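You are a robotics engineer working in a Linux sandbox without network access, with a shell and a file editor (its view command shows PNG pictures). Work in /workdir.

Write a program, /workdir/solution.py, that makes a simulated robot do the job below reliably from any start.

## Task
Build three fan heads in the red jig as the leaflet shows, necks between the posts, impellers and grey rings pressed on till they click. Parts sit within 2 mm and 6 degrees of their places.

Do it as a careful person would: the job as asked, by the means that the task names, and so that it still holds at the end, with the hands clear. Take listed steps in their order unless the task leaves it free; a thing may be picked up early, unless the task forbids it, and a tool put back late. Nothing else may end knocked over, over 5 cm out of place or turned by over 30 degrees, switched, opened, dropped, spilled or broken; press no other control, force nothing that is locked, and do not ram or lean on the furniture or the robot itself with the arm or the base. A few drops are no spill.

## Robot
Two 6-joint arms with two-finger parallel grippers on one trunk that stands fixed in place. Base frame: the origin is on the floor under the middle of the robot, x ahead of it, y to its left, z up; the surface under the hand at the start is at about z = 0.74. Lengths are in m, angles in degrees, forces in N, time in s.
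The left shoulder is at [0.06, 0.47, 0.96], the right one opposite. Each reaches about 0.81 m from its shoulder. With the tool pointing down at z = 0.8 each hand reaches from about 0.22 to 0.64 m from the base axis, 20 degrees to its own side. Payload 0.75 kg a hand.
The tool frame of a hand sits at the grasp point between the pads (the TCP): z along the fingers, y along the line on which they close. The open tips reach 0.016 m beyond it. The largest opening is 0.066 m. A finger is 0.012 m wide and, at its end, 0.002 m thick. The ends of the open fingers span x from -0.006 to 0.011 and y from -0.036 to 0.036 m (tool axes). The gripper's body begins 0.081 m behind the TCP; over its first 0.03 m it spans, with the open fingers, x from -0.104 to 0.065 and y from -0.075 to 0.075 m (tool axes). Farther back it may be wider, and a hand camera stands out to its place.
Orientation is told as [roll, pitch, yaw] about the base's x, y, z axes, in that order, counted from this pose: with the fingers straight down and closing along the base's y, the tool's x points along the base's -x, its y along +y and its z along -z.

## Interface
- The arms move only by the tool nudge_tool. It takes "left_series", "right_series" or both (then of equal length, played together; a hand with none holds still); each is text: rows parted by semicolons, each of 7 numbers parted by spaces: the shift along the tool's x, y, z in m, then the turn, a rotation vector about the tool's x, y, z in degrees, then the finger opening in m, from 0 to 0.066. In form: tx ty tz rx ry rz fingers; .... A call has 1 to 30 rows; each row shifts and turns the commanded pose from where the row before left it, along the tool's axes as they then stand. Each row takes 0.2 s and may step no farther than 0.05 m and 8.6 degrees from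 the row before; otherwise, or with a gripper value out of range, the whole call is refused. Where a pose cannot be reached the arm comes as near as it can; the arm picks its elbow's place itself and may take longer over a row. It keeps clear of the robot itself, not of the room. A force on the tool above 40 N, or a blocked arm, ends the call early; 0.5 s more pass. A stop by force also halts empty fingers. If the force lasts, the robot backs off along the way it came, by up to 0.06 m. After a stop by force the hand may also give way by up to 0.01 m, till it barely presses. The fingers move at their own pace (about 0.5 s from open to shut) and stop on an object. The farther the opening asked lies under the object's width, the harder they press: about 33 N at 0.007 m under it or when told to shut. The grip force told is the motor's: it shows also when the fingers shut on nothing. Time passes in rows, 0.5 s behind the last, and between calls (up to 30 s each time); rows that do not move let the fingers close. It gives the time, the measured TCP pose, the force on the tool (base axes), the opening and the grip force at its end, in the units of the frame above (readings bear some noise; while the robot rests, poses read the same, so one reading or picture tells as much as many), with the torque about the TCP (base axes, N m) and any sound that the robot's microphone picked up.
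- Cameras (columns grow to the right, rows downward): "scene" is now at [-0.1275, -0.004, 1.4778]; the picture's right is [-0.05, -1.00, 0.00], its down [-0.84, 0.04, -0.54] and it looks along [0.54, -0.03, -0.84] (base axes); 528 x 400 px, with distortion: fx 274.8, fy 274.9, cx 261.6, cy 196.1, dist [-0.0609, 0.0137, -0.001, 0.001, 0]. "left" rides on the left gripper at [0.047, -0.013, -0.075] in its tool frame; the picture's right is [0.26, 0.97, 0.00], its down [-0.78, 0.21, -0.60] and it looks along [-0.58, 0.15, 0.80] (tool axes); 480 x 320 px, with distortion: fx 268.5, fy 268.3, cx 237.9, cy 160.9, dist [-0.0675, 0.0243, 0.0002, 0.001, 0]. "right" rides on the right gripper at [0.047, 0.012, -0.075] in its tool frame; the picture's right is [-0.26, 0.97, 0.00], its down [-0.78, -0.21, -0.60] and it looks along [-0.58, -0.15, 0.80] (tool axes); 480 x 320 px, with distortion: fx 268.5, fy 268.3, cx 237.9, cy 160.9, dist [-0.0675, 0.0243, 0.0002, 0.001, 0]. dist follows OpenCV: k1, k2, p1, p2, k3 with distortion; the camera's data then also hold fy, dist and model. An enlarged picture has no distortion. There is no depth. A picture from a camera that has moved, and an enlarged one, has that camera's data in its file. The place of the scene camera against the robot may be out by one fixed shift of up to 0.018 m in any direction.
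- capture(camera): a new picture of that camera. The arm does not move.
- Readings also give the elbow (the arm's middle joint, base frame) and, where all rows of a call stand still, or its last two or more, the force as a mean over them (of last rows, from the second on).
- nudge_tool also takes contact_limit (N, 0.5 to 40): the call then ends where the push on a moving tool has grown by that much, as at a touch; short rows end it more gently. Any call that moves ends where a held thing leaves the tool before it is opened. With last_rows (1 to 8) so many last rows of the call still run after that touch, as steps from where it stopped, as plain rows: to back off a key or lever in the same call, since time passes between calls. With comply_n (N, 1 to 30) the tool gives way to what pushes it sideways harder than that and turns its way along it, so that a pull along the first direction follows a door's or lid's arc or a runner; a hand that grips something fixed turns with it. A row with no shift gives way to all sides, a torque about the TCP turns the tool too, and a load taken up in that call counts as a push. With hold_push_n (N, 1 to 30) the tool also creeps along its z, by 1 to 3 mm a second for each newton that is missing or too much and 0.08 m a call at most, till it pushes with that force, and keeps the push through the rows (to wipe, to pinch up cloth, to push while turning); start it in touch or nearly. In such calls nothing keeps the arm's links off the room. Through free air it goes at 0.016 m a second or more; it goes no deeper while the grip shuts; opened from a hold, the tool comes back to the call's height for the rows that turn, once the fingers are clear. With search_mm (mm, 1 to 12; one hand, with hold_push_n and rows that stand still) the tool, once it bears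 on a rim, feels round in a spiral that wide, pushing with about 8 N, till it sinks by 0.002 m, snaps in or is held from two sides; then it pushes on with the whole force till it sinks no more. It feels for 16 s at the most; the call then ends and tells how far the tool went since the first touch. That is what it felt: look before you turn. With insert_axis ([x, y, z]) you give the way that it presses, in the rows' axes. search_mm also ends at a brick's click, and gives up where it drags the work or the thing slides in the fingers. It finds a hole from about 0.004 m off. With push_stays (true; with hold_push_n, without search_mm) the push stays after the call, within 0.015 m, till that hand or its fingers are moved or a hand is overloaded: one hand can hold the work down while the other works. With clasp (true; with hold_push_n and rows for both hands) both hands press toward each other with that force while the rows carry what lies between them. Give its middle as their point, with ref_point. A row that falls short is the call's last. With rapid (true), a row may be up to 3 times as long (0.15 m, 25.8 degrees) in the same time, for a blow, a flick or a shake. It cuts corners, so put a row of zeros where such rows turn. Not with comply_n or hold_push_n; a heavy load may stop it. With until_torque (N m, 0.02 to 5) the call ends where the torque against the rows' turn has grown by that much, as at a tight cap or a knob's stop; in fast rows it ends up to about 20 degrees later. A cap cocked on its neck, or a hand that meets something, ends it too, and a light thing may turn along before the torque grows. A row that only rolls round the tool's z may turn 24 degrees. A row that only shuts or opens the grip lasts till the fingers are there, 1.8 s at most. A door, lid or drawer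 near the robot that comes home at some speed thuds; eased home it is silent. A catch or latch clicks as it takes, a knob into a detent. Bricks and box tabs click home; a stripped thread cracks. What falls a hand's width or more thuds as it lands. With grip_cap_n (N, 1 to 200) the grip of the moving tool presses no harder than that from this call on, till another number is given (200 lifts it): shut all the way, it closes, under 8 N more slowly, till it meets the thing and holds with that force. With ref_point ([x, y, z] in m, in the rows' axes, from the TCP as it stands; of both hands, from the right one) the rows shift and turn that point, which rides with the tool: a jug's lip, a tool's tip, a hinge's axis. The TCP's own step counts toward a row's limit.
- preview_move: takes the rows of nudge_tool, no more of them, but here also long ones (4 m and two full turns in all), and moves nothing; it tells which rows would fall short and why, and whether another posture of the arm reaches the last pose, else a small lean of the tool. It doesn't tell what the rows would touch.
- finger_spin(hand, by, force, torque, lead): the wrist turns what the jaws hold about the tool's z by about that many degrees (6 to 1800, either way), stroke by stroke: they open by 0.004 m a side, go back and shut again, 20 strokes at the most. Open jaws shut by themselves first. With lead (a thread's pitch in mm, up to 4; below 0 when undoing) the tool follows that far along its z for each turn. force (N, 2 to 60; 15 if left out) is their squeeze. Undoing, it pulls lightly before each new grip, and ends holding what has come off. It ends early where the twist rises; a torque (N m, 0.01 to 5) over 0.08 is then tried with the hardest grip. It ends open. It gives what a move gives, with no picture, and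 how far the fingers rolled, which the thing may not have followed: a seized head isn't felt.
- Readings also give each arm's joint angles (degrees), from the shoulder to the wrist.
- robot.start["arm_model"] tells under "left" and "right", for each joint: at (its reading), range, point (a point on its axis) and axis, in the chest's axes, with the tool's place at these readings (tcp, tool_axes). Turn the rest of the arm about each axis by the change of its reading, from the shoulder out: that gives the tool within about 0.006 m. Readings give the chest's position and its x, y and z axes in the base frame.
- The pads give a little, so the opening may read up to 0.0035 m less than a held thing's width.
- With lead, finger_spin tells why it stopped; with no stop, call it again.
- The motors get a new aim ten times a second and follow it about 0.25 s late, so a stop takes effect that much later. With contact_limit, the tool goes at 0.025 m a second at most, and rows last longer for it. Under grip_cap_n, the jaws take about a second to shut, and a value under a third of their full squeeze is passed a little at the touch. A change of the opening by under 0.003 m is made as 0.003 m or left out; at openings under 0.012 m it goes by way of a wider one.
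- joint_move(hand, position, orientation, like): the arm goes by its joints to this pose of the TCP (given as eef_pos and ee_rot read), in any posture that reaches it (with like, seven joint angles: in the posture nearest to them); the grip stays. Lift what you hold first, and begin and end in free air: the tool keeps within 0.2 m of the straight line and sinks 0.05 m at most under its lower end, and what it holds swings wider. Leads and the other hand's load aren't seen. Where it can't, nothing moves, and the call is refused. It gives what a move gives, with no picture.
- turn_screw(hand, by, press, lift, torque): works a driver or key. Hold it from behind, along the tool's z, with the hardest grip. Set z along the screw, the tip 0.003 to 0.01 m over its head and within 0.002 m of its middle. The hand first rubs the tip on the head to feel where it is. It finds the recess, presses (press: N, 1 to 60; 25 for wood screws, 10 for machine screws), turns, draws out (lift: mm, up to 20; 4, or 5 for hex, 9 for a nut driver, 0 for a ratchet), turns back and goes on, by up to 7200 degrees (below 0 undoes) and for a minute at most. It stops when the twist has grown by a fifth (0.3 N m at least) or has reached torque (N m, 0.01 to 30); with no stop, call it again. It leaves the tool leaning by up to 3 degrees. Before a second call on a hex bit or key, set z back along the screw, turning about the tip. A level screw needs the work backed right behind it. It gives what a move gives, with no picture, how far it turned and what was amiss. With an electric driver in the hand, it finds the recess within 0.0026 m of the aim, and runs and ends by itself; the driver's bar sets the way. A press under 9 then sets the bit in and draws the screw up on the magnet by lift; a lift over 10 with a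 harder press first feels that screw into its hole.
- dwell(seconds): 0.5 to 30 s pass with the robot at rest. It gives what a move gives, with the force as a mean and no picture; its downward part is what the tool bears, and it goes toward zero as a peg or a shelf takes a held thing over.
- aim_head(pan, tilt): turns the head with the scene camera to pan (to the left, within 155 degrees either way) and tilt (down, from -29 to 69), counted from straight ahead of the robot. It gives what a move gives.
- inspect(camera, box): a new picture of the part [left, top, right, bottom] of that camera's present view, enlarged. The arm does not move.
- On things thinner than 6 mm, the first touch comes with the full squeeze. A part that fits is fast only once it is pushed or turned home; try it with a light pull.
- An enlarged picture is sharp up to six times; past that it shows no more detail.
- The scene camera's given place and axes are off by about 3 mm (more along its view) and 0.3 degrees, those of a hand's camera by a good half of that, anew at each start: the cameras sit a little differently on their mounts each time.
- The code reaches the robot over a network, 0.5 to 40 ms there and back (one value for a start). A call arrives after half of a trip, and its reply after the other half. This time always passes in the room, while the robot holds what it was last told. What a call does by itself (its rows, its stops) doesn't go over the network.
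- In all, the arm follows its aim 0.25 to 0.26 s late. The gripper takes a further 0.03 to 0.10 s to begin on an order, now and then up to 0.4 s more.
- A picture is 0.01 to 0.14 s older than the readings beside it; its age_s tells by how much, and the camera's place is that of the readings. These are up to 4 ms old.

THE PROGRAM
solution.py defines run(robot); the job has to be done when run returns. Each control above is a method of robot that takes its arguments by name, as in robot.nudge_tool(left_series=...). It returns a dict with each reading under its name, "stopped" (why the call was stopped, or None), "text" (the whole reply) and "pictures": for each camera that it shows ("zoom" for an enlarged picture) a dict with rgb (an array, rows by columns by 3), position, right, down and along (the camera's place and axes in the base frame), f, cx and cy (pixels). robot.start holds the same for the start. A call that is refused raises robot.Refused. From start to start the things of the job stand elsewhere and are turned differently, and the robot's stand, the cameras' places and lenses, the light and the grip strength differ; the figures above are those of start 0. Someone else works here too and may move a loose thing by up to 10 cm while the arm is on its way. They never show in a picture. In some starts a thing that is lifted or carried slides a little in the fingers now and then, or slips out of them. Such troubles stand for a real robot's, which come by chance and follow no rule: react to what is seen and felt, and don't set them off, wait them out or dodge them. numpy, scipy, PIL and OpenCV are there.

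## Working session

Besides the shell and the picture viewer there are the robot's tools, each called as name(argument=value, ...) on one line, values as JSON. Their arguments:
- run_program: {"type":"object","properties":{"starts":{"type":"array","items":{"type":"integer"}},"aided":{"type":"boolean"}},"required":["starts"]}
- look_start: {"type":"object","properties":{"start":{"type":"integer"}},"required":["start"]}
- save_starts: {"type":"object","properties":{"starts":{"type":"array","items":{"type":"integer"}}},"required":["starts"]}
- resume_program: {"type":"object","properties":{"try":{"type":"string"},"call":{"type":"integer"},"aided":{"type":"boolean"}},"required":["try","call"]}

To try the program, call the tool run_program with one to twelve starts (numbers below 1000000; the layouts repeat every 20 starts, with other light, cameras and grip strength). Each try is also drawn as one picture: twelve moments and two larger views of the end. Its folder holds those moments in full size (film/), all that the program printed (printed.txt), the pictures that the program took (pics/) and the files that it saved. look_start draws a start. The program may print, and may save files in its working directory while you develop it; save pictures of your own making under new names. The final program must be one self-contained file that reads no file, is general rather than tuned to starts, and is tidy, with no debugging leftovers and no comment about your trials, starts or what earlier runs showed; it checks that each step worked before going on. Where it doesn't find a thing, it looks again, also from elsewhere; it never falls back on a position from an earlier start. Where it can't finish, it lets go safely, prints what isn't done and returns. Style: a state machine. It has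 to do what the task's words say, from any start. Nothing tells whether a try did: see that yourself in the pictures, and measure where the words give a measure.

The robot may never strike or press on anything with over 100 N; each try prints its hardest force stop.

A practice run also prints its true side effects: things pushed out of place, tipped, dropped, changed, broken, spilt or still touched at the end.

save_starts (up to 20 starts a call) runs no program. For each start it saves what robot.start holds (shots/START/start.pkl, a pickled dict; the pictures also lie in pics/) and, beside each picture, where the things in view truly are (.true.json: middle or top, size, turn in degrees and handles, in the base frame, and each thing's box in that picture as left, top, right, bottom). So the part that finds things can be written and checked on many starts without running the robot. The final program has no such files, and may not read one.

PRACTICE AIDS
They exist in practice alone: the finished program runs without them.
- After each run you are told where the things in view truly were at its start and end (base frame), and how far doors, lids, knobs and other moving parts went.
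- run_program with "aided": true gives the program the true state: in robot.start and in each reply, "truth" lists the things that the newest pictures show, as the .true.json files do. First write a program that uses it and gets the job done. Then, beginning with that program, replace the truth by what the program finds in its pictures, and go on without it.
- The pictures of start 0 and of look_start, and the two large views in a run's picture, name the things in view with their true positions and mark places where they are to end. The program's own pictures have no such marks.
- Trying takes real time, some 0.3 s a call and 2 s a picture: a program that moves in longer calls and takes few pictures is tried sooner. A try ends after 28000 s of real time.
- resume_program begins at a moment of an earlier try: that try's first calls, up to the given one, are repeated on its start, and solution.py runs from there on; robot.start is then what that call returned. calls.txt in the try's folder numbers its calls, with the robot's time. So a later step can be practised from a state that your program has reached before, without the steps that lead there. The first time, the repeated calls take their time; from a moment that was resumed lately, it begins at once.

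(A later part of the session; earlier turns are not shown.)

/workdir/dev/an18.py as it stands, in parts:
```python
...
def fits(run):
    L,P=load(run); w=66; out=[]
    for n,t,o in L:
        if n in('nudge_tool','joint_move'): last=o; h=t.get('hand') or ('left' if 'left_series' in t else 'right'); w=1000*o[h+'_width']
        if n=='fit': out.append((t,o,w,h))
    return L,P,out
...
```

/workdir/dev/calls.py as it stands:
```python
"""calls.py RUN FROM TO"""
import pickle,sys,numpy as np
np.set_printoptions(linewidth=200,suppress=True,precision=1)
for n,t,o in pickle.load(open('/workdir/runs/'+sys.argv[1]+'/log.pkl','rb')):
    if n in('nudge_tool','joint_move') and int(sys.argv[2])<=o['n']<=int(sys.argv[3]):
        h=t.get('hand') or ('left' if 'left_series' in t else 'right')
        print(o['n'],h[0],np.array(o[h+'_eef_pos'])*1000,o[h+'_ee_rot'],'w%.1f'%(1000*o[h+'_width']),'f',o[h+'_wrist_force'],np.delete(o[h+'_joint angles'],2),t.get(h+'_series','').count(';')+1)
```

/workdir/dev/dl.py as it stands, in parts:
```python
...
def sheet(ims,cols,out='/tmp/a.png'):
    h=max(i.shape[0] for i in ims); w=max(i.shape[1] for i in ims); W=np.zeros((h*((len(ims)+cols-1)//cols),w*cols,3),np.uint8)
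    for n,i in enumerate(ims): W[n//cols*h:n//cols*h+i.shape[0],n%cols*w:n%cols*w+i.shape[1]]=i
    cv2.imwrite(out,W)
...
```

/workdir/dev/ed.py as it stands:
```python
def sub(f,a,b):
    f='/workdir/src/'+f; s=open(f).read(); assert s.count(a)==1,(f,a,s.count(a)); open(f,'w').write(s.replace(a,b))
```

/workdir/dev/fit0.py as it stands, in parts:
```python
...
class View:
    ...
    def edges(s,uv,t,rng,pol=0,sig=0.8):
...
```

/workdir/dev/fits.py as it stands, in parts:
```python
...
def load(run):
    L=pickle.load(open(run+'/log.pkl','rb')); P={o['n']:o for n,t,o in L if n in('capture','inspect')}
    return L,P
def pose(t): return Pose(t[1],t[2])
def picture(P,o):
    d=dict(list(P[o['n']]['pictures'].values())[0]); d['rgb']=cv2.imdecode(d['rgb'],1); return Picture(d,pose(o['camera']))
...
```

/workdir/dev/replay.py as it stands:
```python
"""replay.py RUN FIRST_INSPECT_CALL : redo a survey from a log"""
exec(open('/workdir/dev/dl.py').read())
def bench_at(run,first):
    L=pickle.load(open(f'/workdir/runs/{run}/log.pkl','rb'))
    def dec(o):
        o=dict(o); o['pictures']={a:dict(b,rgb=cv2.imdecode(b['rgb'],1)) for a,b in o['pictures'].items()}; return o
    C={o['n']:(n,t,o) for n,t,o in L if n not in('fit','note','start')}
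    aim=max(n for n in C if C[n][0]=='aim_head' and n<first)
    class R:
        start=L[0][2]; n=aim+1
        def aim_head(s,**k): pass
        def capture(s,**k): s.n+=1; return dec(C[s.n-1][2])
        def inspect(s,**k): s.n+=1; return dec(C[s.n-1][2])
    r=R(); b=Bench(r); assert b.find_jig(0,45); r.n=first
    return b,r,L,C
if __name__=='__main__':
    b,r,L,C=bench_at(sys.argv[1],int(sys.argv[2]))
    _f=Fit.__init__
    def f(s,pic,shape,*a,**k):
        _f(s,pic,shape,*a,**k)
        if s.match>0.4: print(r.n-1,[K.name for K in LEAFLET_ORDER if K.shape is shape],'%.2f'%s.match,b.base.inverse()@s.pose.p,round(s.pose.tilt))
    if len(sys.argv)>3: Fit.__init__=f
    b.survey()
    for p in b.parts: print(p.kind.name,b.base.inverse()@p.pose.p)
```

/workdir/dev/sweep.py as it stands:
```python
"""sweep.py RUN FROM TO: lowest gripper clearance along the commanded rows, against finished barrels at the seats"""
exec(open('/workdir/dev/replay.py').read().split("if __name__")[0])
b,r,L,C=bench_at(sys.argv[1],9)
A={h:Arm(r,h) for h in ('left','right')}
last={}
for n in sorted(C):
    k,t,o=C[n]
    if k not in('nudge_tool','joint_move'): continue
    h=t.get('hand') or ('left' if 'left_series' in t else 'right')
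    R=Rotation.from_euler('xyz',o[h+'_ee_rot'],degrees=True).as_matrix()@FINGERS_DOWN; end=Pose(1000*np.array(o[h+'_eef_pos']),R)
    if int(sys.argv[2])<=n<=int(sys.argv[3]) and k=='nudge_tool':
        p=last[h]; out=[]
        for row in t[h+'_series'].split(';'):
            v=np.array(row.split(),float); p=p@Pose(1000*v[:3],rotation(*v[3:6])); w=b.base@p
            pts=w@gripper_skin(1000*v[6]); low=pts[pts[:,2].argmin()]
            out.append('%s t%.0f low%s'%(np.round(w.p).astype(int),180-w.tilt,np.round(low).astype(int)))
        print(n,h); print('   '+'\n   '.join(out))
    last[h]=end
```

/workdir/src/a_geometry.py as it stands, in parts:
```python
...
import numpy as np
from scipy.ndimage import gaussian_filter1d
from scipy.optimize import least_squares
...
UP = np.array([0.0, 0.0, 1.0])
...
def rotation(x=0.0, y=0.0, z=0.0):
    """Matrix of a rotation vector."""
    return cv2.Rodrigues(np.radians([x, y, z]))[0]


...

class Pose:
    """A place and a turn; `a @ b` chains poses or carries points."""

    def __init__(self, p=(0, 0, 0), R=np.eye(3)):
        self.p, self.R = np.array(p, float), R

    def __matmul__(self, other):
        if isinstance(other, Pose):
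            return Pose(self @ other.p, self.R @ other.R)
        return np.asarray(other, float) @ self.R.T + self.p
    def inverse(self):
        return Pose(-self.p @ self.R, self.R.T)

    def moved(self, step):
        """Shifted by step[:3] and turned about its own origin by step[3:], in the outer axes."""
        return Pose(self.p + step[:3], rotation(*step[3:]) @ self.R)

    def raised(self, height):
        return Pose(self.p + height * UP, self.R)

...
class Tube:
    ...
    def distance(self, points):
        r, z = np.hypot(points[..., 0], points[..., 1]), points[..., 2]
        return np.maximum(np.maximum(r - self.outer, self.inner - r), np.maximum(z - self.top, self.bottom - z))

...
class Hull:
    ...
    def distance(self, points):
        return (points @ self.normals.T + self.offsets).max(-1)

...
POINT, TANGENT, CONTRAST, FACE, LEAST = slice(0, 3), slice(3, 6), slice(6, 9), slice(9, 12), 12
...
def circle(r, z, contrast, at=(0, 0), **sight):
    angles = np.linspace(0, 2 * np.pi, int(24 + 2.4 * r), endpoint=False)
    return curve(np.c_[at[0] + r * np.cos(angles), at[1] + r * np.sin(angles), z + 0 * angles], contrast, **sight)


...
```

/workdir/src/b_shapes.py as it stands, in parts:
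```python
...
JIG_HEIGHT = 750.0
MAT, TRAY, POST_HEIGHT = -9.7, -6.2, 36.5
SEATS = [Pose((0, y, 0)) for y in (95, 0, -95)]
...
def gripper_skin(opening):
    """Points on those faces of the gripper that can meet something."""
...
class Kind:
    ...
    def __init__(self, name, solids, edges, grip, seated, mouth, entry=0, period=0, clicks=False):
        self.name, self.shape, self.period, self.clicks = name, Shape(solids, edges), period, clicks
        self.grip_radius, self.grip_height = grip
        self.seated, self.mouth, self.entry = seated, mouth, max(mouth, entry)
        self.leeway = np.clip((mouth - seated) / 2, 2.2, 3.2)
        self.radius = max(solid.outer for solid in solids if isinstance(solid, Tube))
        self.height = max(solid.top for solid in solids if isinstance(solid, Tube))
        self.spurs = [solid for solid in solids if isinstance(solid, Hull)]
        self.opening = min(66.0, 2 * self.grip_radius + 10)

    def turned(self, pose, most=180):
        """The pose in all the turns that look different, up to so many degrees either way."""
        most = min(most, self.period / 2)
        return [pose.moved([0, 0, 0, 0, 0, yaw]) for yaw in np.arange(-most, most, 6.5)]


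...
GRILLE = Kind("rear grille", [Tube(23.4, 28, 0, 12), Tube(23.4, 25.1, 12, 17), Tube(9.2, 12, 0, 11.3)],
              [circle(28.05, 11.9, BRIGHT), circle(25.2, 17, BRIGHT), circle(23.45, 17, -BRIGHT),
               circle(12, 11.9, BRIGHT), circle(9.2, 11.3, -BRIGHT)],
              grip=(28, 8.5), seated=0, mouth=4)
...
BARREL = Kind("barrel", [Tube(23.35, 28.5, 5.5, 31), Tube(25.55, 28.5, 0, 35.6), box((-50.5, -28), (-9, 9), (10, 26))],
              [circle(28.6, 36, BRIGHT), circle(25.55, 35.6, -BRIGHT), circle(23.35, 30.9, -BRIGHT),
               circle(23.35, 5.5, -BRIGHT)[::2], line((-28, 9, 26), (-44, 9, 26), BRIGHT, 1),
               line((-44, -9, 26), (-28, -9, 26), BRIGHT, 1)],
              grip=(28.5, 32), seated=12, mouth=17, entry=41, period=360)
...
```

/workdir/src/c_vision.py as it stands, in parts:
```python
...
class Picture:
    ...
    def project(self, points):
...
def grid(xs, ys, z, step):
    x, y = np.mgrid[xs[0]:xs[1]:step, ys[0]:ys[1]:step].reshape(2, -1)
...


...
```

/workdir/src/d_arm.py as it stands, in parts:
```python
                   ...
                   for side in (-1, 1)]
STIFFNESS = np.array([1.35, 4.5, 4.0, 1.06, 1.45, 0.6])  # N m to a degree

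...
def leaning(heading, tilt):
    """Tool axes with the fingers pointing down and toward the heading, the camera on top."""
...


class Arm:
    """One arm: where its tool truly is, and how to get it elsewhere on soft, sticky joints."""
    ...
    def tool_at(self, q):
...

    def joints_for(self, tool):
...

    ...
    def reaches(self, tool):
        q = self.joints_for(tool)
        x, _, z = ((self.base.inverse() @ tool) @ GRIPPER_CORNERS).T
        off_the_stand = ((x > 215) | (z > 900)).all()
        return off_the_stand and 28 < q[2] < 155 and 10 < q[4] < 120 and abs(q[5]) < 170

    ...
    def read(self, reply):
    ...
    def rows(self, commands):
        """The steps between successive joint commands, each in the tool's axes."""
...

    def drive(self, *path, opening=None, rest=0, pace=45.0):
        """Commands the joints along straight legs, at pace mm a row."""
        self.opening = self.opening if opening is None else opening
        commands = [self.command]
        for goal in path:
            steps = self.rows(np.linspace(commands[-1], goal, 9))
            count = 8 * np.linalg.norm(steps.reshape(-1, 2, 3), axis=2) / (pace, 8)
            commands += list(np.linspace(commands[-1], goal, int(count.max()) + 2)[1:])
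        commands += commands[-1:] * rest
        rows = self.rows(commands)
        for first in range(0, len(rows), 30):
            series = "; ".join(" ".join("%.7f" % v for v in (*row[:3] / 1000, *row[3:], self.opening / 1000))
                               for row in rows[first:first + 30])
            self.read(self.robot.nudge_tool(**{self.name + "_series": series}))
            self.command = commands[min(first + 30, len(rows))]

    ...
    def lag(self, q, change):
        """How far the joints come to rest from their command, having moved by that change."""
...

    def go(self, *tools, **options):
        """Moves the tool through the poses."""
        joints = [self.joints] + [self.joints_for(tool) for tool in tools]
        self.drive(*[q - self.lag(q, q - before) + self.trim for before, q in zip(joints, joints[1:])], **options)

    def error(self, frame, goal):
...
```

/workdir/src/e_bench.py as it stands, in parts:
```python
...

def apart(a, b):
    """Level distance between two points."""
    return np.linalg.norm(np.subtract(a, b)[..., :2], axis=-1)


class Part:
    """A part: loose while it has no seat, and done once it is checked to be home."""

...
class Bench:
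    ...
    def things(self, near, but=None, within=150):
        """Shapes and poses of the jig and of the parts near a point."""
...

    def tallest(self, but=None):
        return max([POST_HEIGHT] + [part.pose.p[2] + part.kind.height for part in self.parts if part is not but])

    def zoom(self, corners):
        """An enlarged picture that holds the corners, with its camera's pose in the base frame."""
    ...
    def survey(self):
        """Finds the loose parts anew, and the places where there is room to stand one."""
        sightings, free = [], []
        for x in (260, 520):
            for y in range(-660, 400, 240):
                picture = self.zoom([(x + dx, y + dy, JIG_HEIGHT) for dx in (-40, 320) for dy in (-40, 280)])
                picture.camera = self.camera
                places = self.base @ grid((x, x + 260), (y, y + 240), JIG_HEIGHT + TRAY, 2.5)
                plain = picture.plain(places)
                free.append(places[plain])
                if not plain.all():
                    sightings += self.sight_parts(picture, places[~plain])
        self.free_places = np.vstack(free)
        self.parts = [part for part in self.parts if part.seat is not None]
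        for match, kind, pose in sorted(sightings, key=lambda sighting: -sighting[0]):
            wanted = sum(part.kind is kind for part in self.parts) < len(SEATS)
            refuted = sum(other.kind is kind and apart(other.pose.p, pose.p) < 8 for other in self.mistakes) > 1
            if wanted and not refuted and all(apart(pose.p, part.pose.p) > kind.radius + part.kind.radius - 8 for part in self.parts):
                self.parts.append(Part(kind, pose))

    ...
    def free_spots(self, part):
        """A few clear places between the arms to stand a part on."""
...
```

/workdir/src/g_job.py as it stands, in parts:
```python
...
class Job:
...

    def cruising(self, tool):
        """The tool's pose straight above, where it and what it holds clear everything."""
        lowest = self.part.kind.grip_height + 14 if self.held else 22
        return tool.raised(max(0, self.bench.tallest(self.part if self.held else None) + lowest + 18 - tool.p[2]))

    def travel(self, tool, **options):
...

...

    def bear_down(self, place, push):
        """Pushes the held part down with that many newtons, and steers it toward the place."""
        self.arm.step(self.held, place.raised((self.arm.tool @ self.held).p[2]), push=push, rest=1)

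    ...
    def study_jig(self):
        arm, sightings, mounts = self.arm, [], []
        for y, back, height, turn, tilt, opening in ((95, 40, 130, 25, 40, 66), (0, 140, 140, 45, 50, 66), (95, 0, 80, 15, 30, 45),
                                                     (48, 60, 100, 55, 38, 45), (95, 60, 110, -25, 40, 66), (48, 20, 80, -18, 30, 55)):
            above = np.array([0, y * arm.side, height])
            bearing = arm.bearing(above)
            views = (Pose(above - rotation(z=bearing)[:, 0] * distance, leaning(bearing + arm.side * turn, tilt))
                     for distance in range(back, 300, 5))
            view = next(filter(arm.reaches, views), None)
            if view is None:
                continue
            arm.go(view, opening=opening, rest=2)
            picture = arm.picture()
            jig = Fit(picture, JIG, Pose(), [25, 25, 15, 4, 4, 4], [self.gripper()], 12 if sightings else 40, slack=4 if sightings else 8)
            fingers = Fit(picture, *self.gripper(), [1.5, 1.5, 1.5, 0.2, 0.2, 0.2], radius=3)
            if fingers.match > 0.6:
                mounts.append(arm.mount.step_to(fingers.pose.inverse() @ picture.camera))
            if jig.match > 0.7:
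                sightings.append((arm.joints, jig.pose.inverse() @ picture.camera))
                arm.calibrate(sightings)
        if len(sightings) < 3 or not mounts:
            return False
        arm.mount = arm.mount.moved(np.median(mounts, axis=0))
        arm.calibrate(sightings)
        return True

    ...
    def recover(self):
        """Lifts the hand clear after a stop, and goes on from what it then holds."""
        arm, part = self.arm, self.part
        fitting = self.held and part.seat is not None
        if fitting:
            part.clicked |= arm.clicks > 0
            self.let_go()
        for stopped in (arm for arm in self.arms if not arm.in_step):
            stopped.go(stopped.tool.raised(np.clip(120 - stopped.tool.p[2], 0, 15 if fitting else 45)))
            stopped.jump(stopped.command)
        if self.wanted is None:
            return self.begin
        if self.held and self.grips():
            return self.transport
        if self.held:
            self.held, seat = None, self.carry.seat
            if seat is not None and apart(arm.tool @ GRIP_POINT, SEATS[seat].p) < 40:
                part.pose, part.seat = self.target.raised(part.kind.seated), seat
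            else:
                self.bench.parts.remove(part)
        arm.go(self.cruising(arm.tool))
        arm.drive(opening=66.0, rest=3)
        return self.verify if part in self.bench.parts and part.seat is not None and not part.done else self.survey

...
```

View /tmp/a.png

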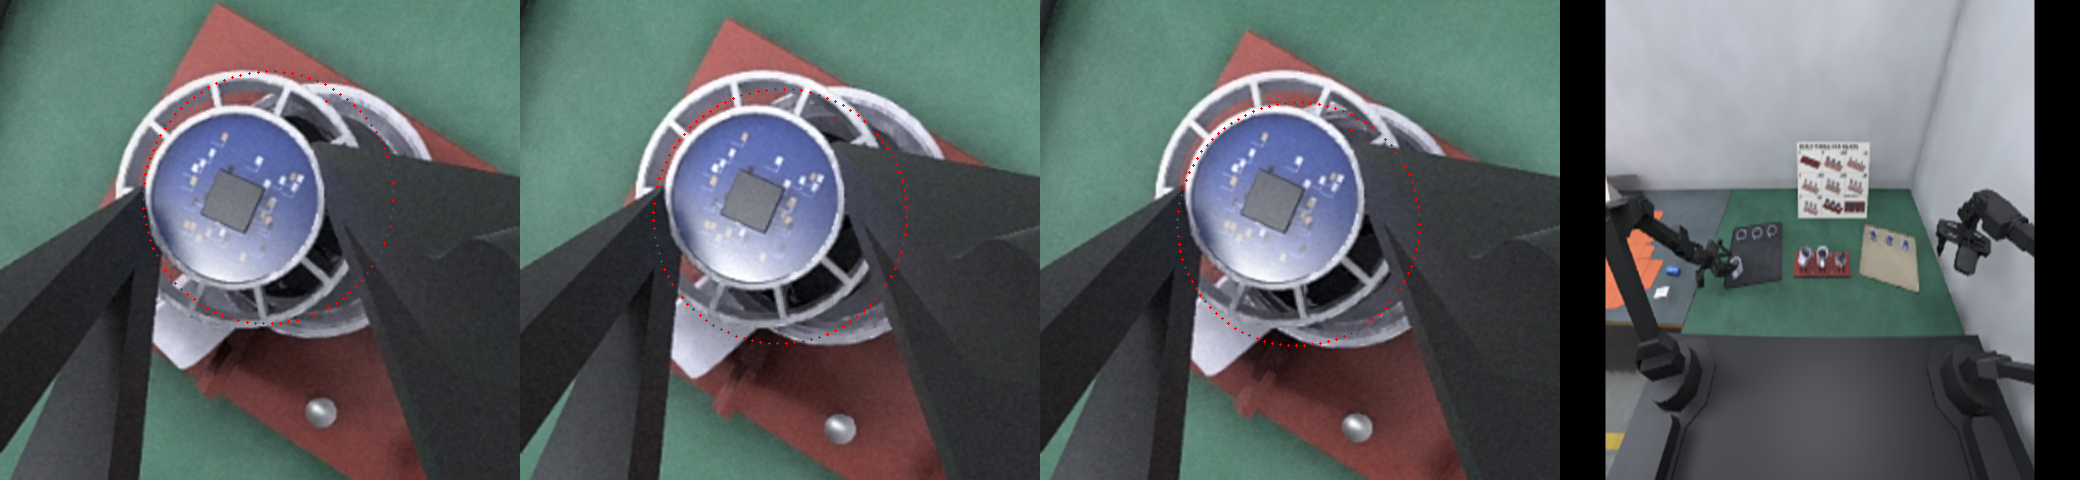

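```bash
cd /workdir && cat > /tmp/v.py <<'E'
import sys; sys.argv=['x']
src=open('/workdir/dev/fits.py').read().split("if __name__")[0]; exec(src)
L,P=load('runs/021_start45'); ims=[]
for c in (427,429,443,453,464,467):
    F=[o for n,t,o in L if n=='fit' and o['n']==c]
    o=([o for n,t,o in L if n=='fit' and o['n']==c and t=='jig']+F)[0]
    pic=picture(P,o); k=1.2
    im=cv2.resize(pic.rgb[...,::-1],None,fx=k,fy=k,interpolation=cv2.INTER_CUBIC).clip(0,255).astype(np.uint8)
    for u in pic.project(SEATS[0].raised(12)@BARREL.shape.edges[:93,POINT]): cv2.circle(im,tuple(np.round((u+.5)*k-.5).astype(int)),1,(0,0,255),-1)
    ims.append(np.ascontiguousarray(im))
sheet(ims,3)
E
python3 /tmp/v.py; python3 dev/sweep.py 021_start45 428 428;  python3 dev/sweep.py 021_start45 442 442; python3 dev/calls.py 021_start45 423 445
```

```text
428 left
   [-21 108  79] t28 low[-21  72  64]
   [ -9 148  81] t29 low[ -8 112  66]
   [ -3 188  83] t29 low[  0 152  68]
   [ -1 227  84] t30 low[  2 192  69]
   [ -5 266  85] t30 low[  0 230  69]
   [-13 302  85] t30 low[ -8 267  70]
   [-27 337  84] t30 low[-21 301  69]
   [-44 369  83] t30 low[-38 333  68]
   [-47 368  70] t29 low[-41 332  55]
   [-47 368  70] t29 low[-41 332  55]
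442 left
   [-38 364  88] t30 low[-31 366  74]
   [-38 362 112] t30 low[-31 365  97]
   [-13 328 115] t30 low[ -6 325 101]
   [  7 290 118] t30 low[ 14 287 103]
   [ 21 249 119] t30 low[ 28 246 104]
   [ 29 207 118] t30 low[ 35 205 104]
   [ 30 165 117] t30 low[ 37 162 103]
   [ 26 123 115] t29 low[ 32 120 100]
   [ 15  82 111] t29 low[21 79 97]
   [ -2  43 107] t28 low[ 4 40 92]
   [-25   7 102] t27 low[-19   3  87]
   [-24  10  90] t27 low[-18   7  75]
   [-24  10  90] t27 low[-18   7  75]
423 l [484.8  83.2 806.2] [-0.4, 28.8, 169.2] w55.1 f [-5.3, 7.0, 6.5] [  48.3   41.7   81.2  -29.4   37.4 -122. ] 2
424 l [484.7  83.7 806.3] [-0.6, 28.7, 169.2] w66.0 f [-0.6, 1.5, -0.8] [  48.3   41.7   81.2  -29.4   37.7 -122. ] 2
425 l [484.5  84.3 839.6] [-0.7, 28.6, 169.3] w66.0 f [-0.2, 0.6, -5.9] [  48.3   38.3   80.3  -27.    41.7 -125. ] 3
426 l [484.6  84.1 840. ] [-0.7, 28.6, 169.3] w66.0 f [-0.4, -1.4, -5.3] [  48.3   38.3   80.2  -27.    41.7 -125. ] 2
428 l [466.5 339.7 832.9] [1.3, 31.0, 179.6] w66.0 f [0.3, -0.7, 2.9] [  22.4   15.1  124.9  -44.    14.3 -118. ] 10
430 l [464.9 339.9 801.2] [1.2, 30.8, 179.5] w66.0 f [0.9, 0.1, 3.6] [ 22.5  20.1 125.7 -64.5  11.  -96.9] 2
432 l [464.5 339.9 800.8] [1.3, 30.8, 179.9] w66.0 f [2.6, -1.3, -1.4] [ 22.6  20.2 125.8 -65.8  11.1 -95.2] 1
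433 l [464.  339.6 800.5] [1.4, 30.8, -179.9] w66.0 f [1.9, -2.1, -3.0] [ 22.6  20.2 125.9 -65.4  11.1 -95.4] 1
434 l [464.1 340.  800.3] [1.0, 31.0, 179.6] w66.0 f [4.6, -2.2, 0.1] [ 22.6  20.2 126.  -67.3  11.1 -93.9] 1
435 l [463.4 340.2 800. ] [1.1, 31.0, -179.8] w66.0 f [4.8, -0.5, -0.5] [ 22.8  20.2 126.1 -68.5  11.4 -92. ] 1
436 l [463.5 339.6 790.4] [1.1, 30.1, -179.9] w66.0 f [-7.3, 2.1, 3.1] [ 22.7  21.9 125.5 -69.   10.9 -91.5] 1
437 l [463.3 338.5 788.4] [1.2, 29.9, 179.5] w66.0 f [-2.5, -0.6, 0.6] [ 22.6  22.3 125.5 -69.2  10.3 -91.8] 1
438 l [463.1 340.  787.9] [1.0, 30.0, 179.8] w66.0 f [5.3, -2.6, -1.3] [ 22.6  22.3 125.6 -70.1  10.7 -90.7] 1
439 l [461.9 340.5 787.8] [0.9, 29.6, 179.7] w55.1 f [-1.5, 0.2, -0.5] [ 22.5  22.2 125.6 -67.5  10.7 -93.4] 3
440 l [464.1 340.8 813.3] [0.7, 29.9, 179.6] w55.1 f [1.4, 0.6, -4.9] [  22.5   18.1  125.1  -50.7   13.2 -110.8] 2
442 l [479.3 -10.1 849.4] [-1.1, 28.0, 172.2] w55.1 f [-7.9, 12.0, 2.5] [  55.4   54.6   47.   -24.2   61.8 -123.8] 13
444 l [483.2 -11.2 840.6] [-0.9, 28.5, 172.0] w55.1 f [-5.6, 9.0, 2.5] [  55.1   55.6   46.9  -24.5   60.3 -123.7] 1
```

View /tmp/a.png

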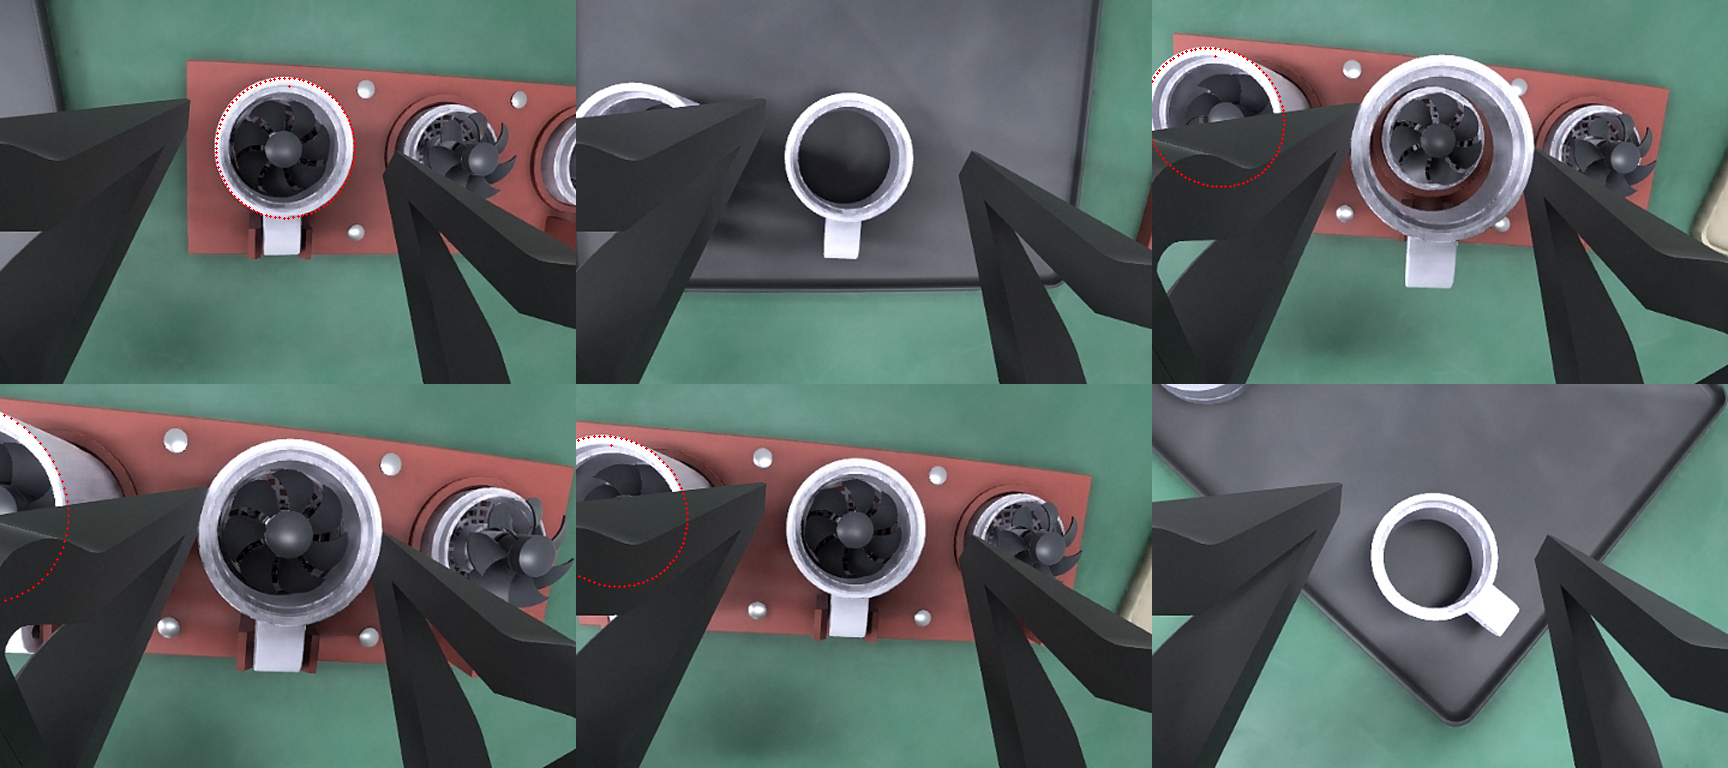

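```bash
cd /workdir && python3 dev/sweep.py 021_start45 465 466; python3 dev/calls.py 021_start45 463 468
```

```text
465 left
   [-23  11  78] t28 low[-22 -25  63]
   [-18  23  74] t26 low[-11  58  58]
   [-14  36  71] t24 low[-11  70  52]
   [-10  48  68] t22 low[-12  82  48]
   [-7 61 65] t21 low[-12  93  44]
   [-4 73 62] t19 low[-14 104  40]
   [-1 85 60] t17 low[-15 114  37]
   [ 1 98 58] t16 low[-17 123  35]
   [  3 110  56] t14 low[-18 132  33]
   [  5 122  55] t13 low[-20 141  31]
   [  6 133  54] t12 low[-22 149  30]
   [  7 145  53] t12 low[-19 165  30]
   [  8 157  52] t11 low[-21 173  29]
   [  8 168  52] t11 low[-23 180  30]
   [  8 179  52] t12 low[-25 187  30]
   [  8 190  52] t12 low[-26 193  32]
   [  8 201  52] t13 low[-27 199  33]
   [  8 212  52] t14 low[ 40 227  34]
   [  7 223  53] t15 low[ 37 241  33]
   [  7 234  53] t16 low[ 33 255  32]
   [  6 244  54] t17 low[ 29 268  32]
   [  5 254  55] t19 low[ 24 280  31]
   [  4 265  57] t20 low[ 19 292  31]
   [  3 275  58] t21 low[ 13 303  31]
   [  1 285  59] t22 low[  7 313  31]
   [  0 295  61] t24 low[  1 323  31]
   [ -2 305  62] t25 low[ -5 332  32]
   [ -3 315  64] t26 low[-11 340  33]
   [ -5 325  65] t27 low[-17 348  34]
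   [ -7 335  67] t28 low[-14 358  36]
466 left
   [ -9 338  70] t31 low[-19 358  38]
   [-11 348  72] t32 low[-25 365  40]
   [-13 358  73] t33 low[-31 372  41]
   [-16 368  74] t34 low[-37 379  43]
   [-18 378  75] t35 low[-42 385  45]
   [-21 388  76] t36 low[-47 391  47]
   [-24 398  77] t37 low[-52 396  49]
   [-28 408  78] t38 low[-56 402  52]
   [-31 418  79] t39 low[-60 407  55]
   [-35 428  80] t39 low[-63 413  58]
   [-39 437  81] t40 low[-66 418  60]
   [-44 447  81] t40 low[-69 424  63]
   [-48 457  82] t41 low[-72 430  66]
   [-54 467  82] t41 low[-74 436  69]
   [-55 465  69] t41 low[-76 434  56]
   [-55 465  69] t41 low[-76 434  56]
463 l [482.6 -12.7 839.9] [0.4, 28.9, 172.4] w66.0 f [0.0, -3.0, -6.0] [  55.1   54.8   48.6  -24.4   58.3 -123.1] 2
465 l [497.8 307.  819. ] [-30.1, 2.2, 16.8] w66.0 f [9.9, -1.5, -5.1] [  8.9  29.1 103.   42.1  44.1  -3.7] 30
466 l [452.4 442.8 830. ] [-1.0, 42.1, 130.3] w66.0 f [1.1, 1.0, 4.0] [-13.5  17.4 129.2  76.5  37.4  51.7] 16
468 l [450.7 443.2 797.6] [-0.6, 41.9, 131.3] w66.0 f [1.0, 0.9, 3.8] [-13.5  23.  129.8  84.6  36.1  42.3] 2
```

```bash
cd /workdir && cat > /tmp/v.py <<'E'
import sys; sys.argv=['x']
src=open('/workdir/dev/fits.py').read().split("if __name__")[0]; exec(src)
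L,P=load('runs/021_start48'); ims=[]
first=[n for n in sorted(P) if 'zoom' in P[n]['pictures']][:12]; print(first)
for c,(x,y) in ((420,(130,205)),(421,(430,205)),(first[7],(170,235)),(first[8],(400,235))):
    im=cv2.imdecode(list(P[c]['pictures'].values())[0]['rgb'],1)[...,::-1]
    ims.append(cv2.resize(im[y-60:y+60,x-75:x+75],None,fx=3,fy=3,interpolation=cv2.INTER_CUBIC))
sheet(ims,4)
E
python3 /tmp/v.py; python3 dev/calls.py 021_start48 405 412; python3 dev/sweep.py 021_start48 408 408 | head -9
```

```text
[5, 38, 39, 40, 41, 42, 43, 44, 45, 46, 47, 415]
405 r [ 612.3 -522.1  767.6] [-3.0, 29.1, 158.8] w14.6 f [1.0, -1.6, 6.2] [  -3.3   40.8   92.7  -18.    18.7 -147.3] 3
406 r [ 611.5 -521.7  790.6] [-3.1, 28.7, 158.7] w14.6 f [5.8, -0.1, -6.2] [  -3.4   37.9   92.7  -15.1   21.7 -150.2] 2
408 r [ 632.8 -363.3  838.6] [-3.7, 29.1, 171.3] w0.0 f [-0.4, -0.2, -0.4] [  12.9   37.    83.2  -13.    31.8 -150.1] 12
409 r [ 637.1 -362.4  878.9] [-4.4, 30.5, 171.1] w0.0 f [-0.8, -0.3, -5.0] [  12.8   33.5   81.5  -11.6   35.4 -151.8] 2
410 r [ 636.5 -362.1  878.8] [-4.5, 30.3, 171.0] w0.0 f [1.0, 1.6, -0.8] [  12.8   33.5   81.5  -11.4   35.6 -151.8] 1
411 r [ 636.4 -362.   878.8] [-4.5, 30.2, 170.9] w0.0 f [4.3, 1.5, 0.1] [  12.8   33.5   81.5  -11.3   35.6 -151.8] 1
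412 r [ 636.9 -361.8  879.1] [-4.6, 30.4, 170.9] w65.8 f [4.8, 1.2, -0.4] [  12.8   33.5   81.5  -11.3   35.4 -151.8] 3
408 right
   [  30 -451   82] t29 low[  35 -455   67]
   [  39 -412   80] t29 low[  44 -416   66]
   [  45 -372   79] t29 low[  51 -375   64]
   [  48 -332   78] t28 low[  54 -334   63]
   [  48 -290   77] t28 low[  54 -293   62]
   [  45 -249   76] t28 low[  51 -251   61]
   [  39 -208   75] t28 low[  45 -209   60]
   [  30 -166   75] t28 low[  36 -168   60]
```

View /tmp/a.png

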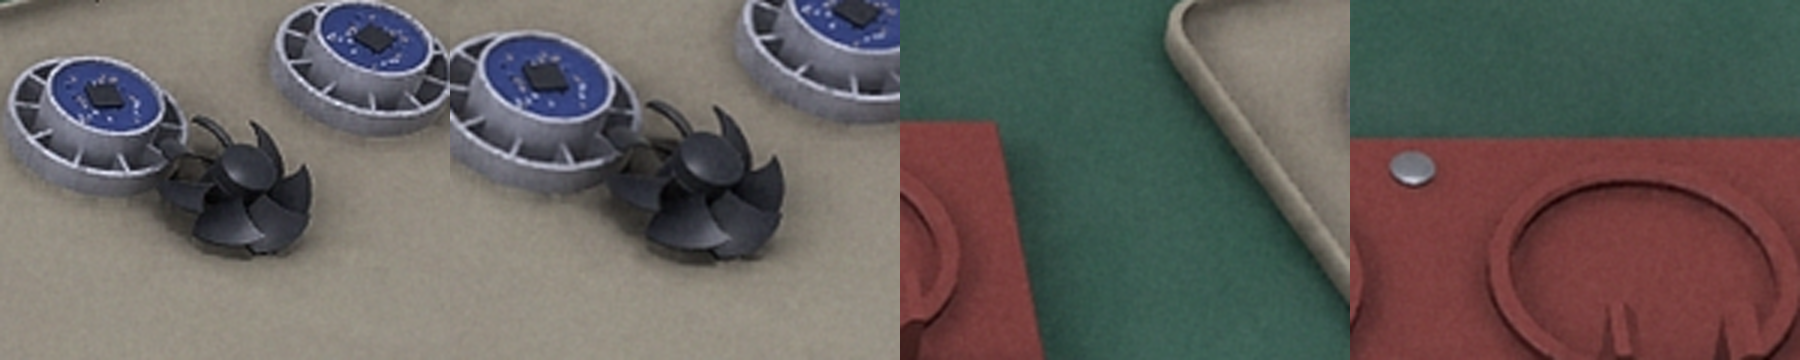

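```bash
cd /workdir && cp -r src /tmp/src_021
cat > /tmp/e.py <<'E'
exec(open('/workdir/dev/ed.py').read())
# geometry
sub('a_geometry.py','''class Pose:
''','''def apart(a, b):
    """Level distance between two points."""
    return np.linalg.norm(np.subtract(a, b)[..., :2], axis=-1)


class Pose:
''')
sub('e_bench.py','''def apart(a, b):
    """Level distance between two points."""
    return np.linalg.norm(np.subtract(a, b)[..., :2], axis=-1)


''','')
sub('a_geometry.py','from scipy.ndimage import gaussian_filter1d','from scipy.ndimage import gaussian_filter1d, maximum_filter1d')
# shapes
sub('b_shapes.py','''        self.spurs = [solid for solid in solids if isinstance(solid, Hull)]
''','''        self.outline = np.vstack([self.shape.edges[::3, POINT], self.shape.edges[::3, POINT] * (1, 1, 0)])
''')
sub('b_shapes.py','''        return [pose.moved([0, 0, 0, 0, 0, yaw]) for yaw in np.arange(-most, most, 6.5)]
''','''        return [pose @ Pose(R=rotation(z=yaw)) for yaw in np.arange(-most, most, 6.5)]

    def tilted(self, pose, *tilts):
        """The pose tilted about the part's middle, in all directions."""
        middle = Pose(UP * self.height / 2)
        return [pose @ middle @ Pose(R=rotation(*rotation(z=way) @ (tilt, 0, 0))) @ middle.inverse()
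                for tilt in tilts for way in range(0, 360, 45)]
''')
# arm
sub('d_arm.py','''    def go(self, *tools, **options):
        """Moves the tool through the poses."""
        joints = [self.joints] + [self.joints_for(tool) for tool in tools]
        self.drive(*[q - self.lag(q, q - before) + self.trim for before, q in zip(joints, joints[1:])], **options)
''','''    def follow(self, path, **options):
        """Moves the joints through the readings."""
        self.drive(*[q - self.lag(q, q - before) + self.trim for before, q in zip([self.joints, *path], path)], **options)

    def go(self, *tools, **options):
        """Moves the tool through poses close by."""
        self.follow([self.joints_for(tool) for tool in tools], **options)

    def route(self, goal, rise, stride):
        """Readings along the straight way to a goal, in an arch that lifts each pose by at least rise(pose)."""
        start, end = (tool.raised(rise(tool)) for tool in (self.tool, goal))
        first, last = self.joints_for(start), self.joints_for(end)
        count = int(max(np.abs(last - first).max() / 7.5, np.linalg.norm(end.p - start.p) / stride)) + 2
        path, places = np.linspace(first, last, count), np.linspace(start.p, end.p, count)
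        heights = maximum_filter1d([p[2] + rise(Pose(p, self.tool_at(q).R)) for q, p in zip(path, places)], 3)
        places[:, 2] = np.minimum(np.maximum.accumulate(heights), np.maximum.accumulate(heights[::-1])[::-1])
        for q, place in zip(path, places):
            for _ in range(8):
                q[:3] = self.joints_for(Pose(place, self.tool_at(q).R))[:3]
        return [first, *path, last, self.joints_for(goal)]
''')
sub('d_arm.py','''        off_the_stand = ((x > 215) | (z > 900)).all()''','''        off_the_stand = ((x > STAND_FRONT) | (z > STAND_TOP)).all()''')
sub('d_arm.py','''STIFFNESS = ''','''STAND_FRONT, STAND_TOP = 215.0, 900.0  # the gripper keeps ahead of or above the robot's stand
STIFFNESS = ''')
sub('d_arm.py','''    def drive(self, *path, opening=None, rest=0, pace=45.0):
        """Commands the joints along straight legs, at pace mm a row."""''','''    def drive(self, *path, opening=None, rest=0):
        """Commands the joints along straight legs, then rests for some rows."""''')
sub('d_arm.py',"/ (pace, 8)","/ (45, 8)")
# bench
sub('e_bench.py','''    def tallest(self, but=None):
        return max([POST_HEIGHT] + [part.pose.p[2] + part.kind.height for part in self.parts if part is not but])
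''','''    def rise(self, points, floor, but=None):
        """How far the points have to rise to pass well over the floor's height and all that stands below them."""
        floors = np.where((self.base.inverse() @ points)[:, 0] > STAND_FRONT, floor, STAND_TOP - JIG_HEIGHT)
        outlines = [seat @ [(-44, y, POST_HEIGHT) for y in (-12, 12)] for seat in SEATS]
        for outline in outlines + [part.pose @ part.kind.outline for part in self.parts if part is not but]:
            over = apart(points[:, None], outline[::2] if len(outline) > 2 else outline).min(1) < 24
            floors[over] = np.maximum(floors[over], outline[:, 2].max())
        return max(0.0, (floors + 16 - points[:, 2]).max())
''')
sub('e_bench.py',"apart(points[:, None], outline[::2] if len(outline) > 2 else outline)","apart(points[:, None], outline)")
sub('e_bench.py','''        for x in (260, 520):
            for y in range(-660, 400, 240):
                picture = self.zoom([(x + dx, y + dy, JIG_HEIGHT) for dx in (-40, 320) for dy in (-40, 280)])
                picture.camera = self.camera
                places = self.base @ grid((x, x + 260), (y, y + 240), JIG_HEIGHT + TRAY, 2.5)
''','''        for x in (220, 500):
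            for y in range(-660, 400, 240):
                picture = self.zoom([(x + dx, y + dy, JIG_HEIGHT) for dx in (-30, 330) for dy in (-40, 280)])
                picture.camera = self.camera
                places = self.base @ grid((x, x + 280), (y, y + 240), JIG_HEIGHT + TRAY, 2.5)
''')
E
python3 /tmp/e.py
cat > src/f_plan.py <<'E'


# ---------------------------------------------------------------- planning

GRIP_POINT = np.array([1.0, 0.0, 15.0])
TILTS, HEADINGS = (21, 26, 30, 33, 36, 39, 42, 45), np.arange(-180, 180, 4)


def holding(kind, pose, heading, tilt):
    """The tool's pose when it holds a part that stands there.  A barrel's headings count from its own x."""
    R = pose.R @ leaning(heading - (0 if kind is BARREL else pose.yaw), tilt)
    return Pose(pose @ (0, 0, kind.grip_height) - R @ GRIP_POINT, R)


def holds(arm, kind, pose, things):
    """Tables by tilt and heading: how awkward it is for the arm to hold a part there, and its wrist's roll."""
    skin = np.vstack([gripper_skin(kind.opening), gripper_skin(2 * kind.grip_radius)])
    costs, rolls = np.full((len(TILTS), len(HEADINGS)), np.inf), np.zeros((len(TILTS), len(HEADINGS)))
    for i, j in np.ndindex(costs.shape):
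        tool = holding(kind, pose, HEADINGS[j], TILTS[i])
        if not (arm.reaches(tool) and arm.reaches(Pose((*tool.p[:2], 115), tool.R))):
            continue
        q = arm.joints_for(tool)
        cost = abs(TILTS[i] - 30) / 6 + ((abs(q[5]) - 145) / 50) ** 2 + max(0, 55 - q[2]) ** 2 / 150
        points = tool @ skin
        margins = 0.1 * np.linalg.norm(points - tool @ GRIP_POINT, axis=1).clip(10, 120)
        gaps = [shape.distance(where, points) for shape, where in things] + [points[:, 2] - min(pose.p[2], TRAY)]
        room = (gaps / margins).min()
        if room > 0.2:
            costs[i, j], rolls[i, j] = cost + 3 / room, q[5]
    return np.array([costs, rolls])


class Carry:
    """How one arm takes a part to a goal: its seat, or a place where it is taken up anew."""

    def __init__(self, arm, part, goal, seat, starts, ends):
        self.arm, self.part, self.goal, self.seat = arm, part, goal, seat
        self.origin = part.pose, part.seat
        swings = np.abs(starts[1][:, :, None] - ends[1][:, None])
        costs = starts[0][:, :, None] + ends[0][:, None] + np.maximum(0, swings - 100) / 12
        if part.kind is BARREL:
            over_neck = np.abs(np.abs(HEADINGS) - 90) < 30
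            costs += np.where(np.eye(len(HEADINGS)), 2 * over_neck, np.inf)
        i, j, k = np.unravel_index(costs.argmin(), costs.shape)
        self.cost, self.tilt, self.first_heading, self.last_heading = costs[i, j, k], TILTS[i], HEADINGS[j], HEADINGS[k]

    @property
    def first_tool(self):
        return holding(self.part.kind, self.part.pose, self.first_heading, self.tilt)

    @property
    def last_tool(self):
        return holding(self.part.kind, self.goal, self.last_heading, self.tilt)

    def turn_back(self):
        """Makes the place that the part came from the goal."""
        (self.goal, self.seat), self.last_heading = self.origin, self.first_heading


def plan_carry(bench, arms, part, seat):
    """The best next carry to bring a part to a seat, or None."""
    def ways(pose):
        return [holds(arm, part.kind, pose, bench.things(pose.p, part, 210)) for arm in arms]

    def cheapest(goal, seat, starts, ends):
        return min((Carry(arm, part, goal, seat, *pair) for arm, *pair in zip(arms, starts, ends)), key=lambda c: c.cost)

    goal = SEATS[seat].raised(part.kind.seated)
    starts, ends = ways(part.pose), ways(goal)
    best = cheapest(goal, seat, starts, ends)
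    for count, spot in enumerate(bench.free_spots(part)):
        if best.cost < (16 if count else 8) or np.isinf([start[0] for start in starts]).all():
            break
        straight = ways(spot)
        for yaw in range(-96, 97, 12) if part.kind is BARREL else [0]:
            middles = np.roll(straight, -yaw // 4, axis=-1)
            carry = cheapest(Pose(spot.p, rotation(z=yaw)), None, starts, middles)
            carry.cost += 3 + cheapest(goal, seat, middles, ends).cost
            best = min(best, carry, key=lambda c: c.cost)
    return best if np.isfinite(best.cost) else None
E
cat > /tmp/e.py <<'E'
exec(open('/workdir/dev/ed.py').read())
s=open('/workdir/src/g_job.py').read()
a=s.index('    def cruising(self, tool):'); b=s.index('    def bear_down(self')
s=s[:a]+'''    def travel(self, goal, arm=None, **options):
        """Moves a hand over whatever is in the way: high when it is empty, low and slowly when it carries."""
        arm, carrying = arm or self.arm, self.held and not arm
        body = gripper_skin(arm.width if carrying else 66)[::2]
        if carrying:
            body = np.vstack([body, self.held @ self.part.kind.outline])
        floor, but, stride = (4.0, self.part, 24) if carrying else (70.0, None, 43)
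        arm.follow(arm.route(goal, lambda tool: self.bench.rise(tool @ body, floor, but), stride), rest=1, **options)

    def park(self, *arms):
        for arm in arms:
            if np.abs(arm.joints - arm.home).max() > 5:
                self.travel(arm.tool_at(arm.home), arm, opening=66.0)

'''+s[b:]
open('/workdir/src/g_job.py','w').write(s)
sub('g_job.py',"        arm.go(self.cruising(arm.tool))\n","        self.travel(arm.tool.raised(max(0, 100 - arm.tool.p[2])))\n")
sub('g_job.py',"            arm.go(view, opening=opening, rest=2)\n","            arm.follow(arm.route(view, lambda tool: max(0, 80 - tool.p[2]), 43), opening=opening, rest=2)\n")
E
python3 /tmp/e.py; grep -n "cruising\|tallest\|spurs" src/*.py; cat > dev/cover.py <<'E'
"""planner coverage for parts lying anywhere"""
exec(open('/workdir/dev/replay.py').read().split("if __name__")[0])
import time
b,r,L,C=bench_at(sys.argv[1],38); 
b.free_places=b.base@grid((220,440),(-150,150),744,2.5); jx=b.base.inverse().p[0]
b.free_places=b.free_places[b.free_places[:,0]<-90]
A=[Arm(r,h) for h in ('left','right')]
for a in A: a.base=b.base
print(b.base.inverse().p)
for K,yaw in ((GRILLE,0),(BARREL,0),(BARREL,90),(BARREL,180)):
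  for x,y in eval(sys.argv[2]):
    out=[]; t=time.time()
    for s in (0,2):
        p=Part(K,Pose(b.base@(x,y,740.3),rotation(z=yaw))); b.parts=[p]
        for i in range(3):
            c=plan_carry(b,A,p,s)
            if c is None: out.append('NONE'); break
            out.append('%s%s c%.0f t%d h%d/%d y%.0f'%(c.arm.name[0],c.seat,c.cost,c.tilt,c.first_heading,c.last_heading,c.goal.yaw)); p.pose=c.goal
            if c.seat is not None: break
    print(K.name[-6:],yaw,x,y,' | '.join(out),'%.0fs'%(time.time()-t))
E
python3 dev/cover.py 021_start47 "[(245,0),(267,30),(420,440),(720,300)]"
```

```text
[523.65  -8.74 750.  ]
grille 0 245 0 lNone c12 t30 h-124/-64 y0 | l0 c4 t30 h-48/-4 y0 | lNone c12 t30 h-124/-64 y0 | r2 c4 t30 h48/4 y0 3s
grille 0 267 30 rNone c11 t30 h108/72 y0 | l0 c4 t30 h-48/-4 y0 | rNone c11 t30 h108/72 y0 | r2 c4 t30 h48/4 y0 4s
grille 0 420 440 l0 c7 t21 h16/-8 y0 | lNone c14 t30 h-60/-64 y0 | r2 c4 t30 h48/4 y0 3s
grille 0 720 300 l0 c4 t30 h-4/-4 y0 | lNone c11 t30 h-24/-64 y0 | r2 c4 t30 h48/4 y0 2s
barrel 0 245 0 rNone c7 t30 h124/124 y-48 | l0 c2 t30 h0/0 y0 | lNone c7 t30 h-124/-124 y48 | r2 c2 t30 h4/4 y0 4s
barrel 0 267 30 l0 c7 t30 h-108/-108 y0 | r2 c6 t30 h120/120 y0 1s
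barrel 0 420 440 l0 c4 t21 h8/8 y0 | lNone c10 t30 h-120/-120 y48 | r2 c2 t30 h4/4 y0 3s
barrel 0 720 300 l0 c2 t30 h-4/-4 y0 | lNone c9 t30 h0/0 y48 | r2 c2 t30 h4/4 y0 2s
barrel 90 245 0 rNone c10 t30 h32/32 y48 | l0 c5 t30 h0/0 y0 | r2 c4 t30 h44/44 y0 3s
barrel 90 267 30 rNone c9 t30 h20/20 y60 | l0 c4 t30 h-12/-12 y0 | r2 c4 t30 h44/44 y0 3s
barrel 90 420 440 l0 c5 t30 h-24/-24 y0 | lNone c8 t26 h-120/-120 y48 | r2 c2 t30 h4/4 y0 3s
barrel 90 720 300 l0 c7 t30 h-112/-112 y0 | lNone c6 t30 h-120/-120 y48 | r2 c2 t30 h4/4 y0 2s
barrel 180 245 0 lNone c10 t30 h8/8 y-72 | l0 c2 t30 h20/20 y0 | r2 c10 t30 h-32/-32 y0 3s
barrel 180 267 30 l0 c10 t30 h24/24 y0 | rNone c10 t30 h-16/-16 y84 | r2 c3 t30 h-32/-32 y0 3s
barrel 180 420 440 l0 c10 t30 h24/24 y0 | lNone c10 t30 h-120/-120 y72 | r2 c2 t30 h-20/-20 y0 3s
barrel 180 720 300 lNone c12 t30 h156/156 y84 | l0 c5 t30 h-28/-28 y0 | lNone c9 t30 h156/156 y84 | r2 c3 t30 h-32/-32 y0 3s
```

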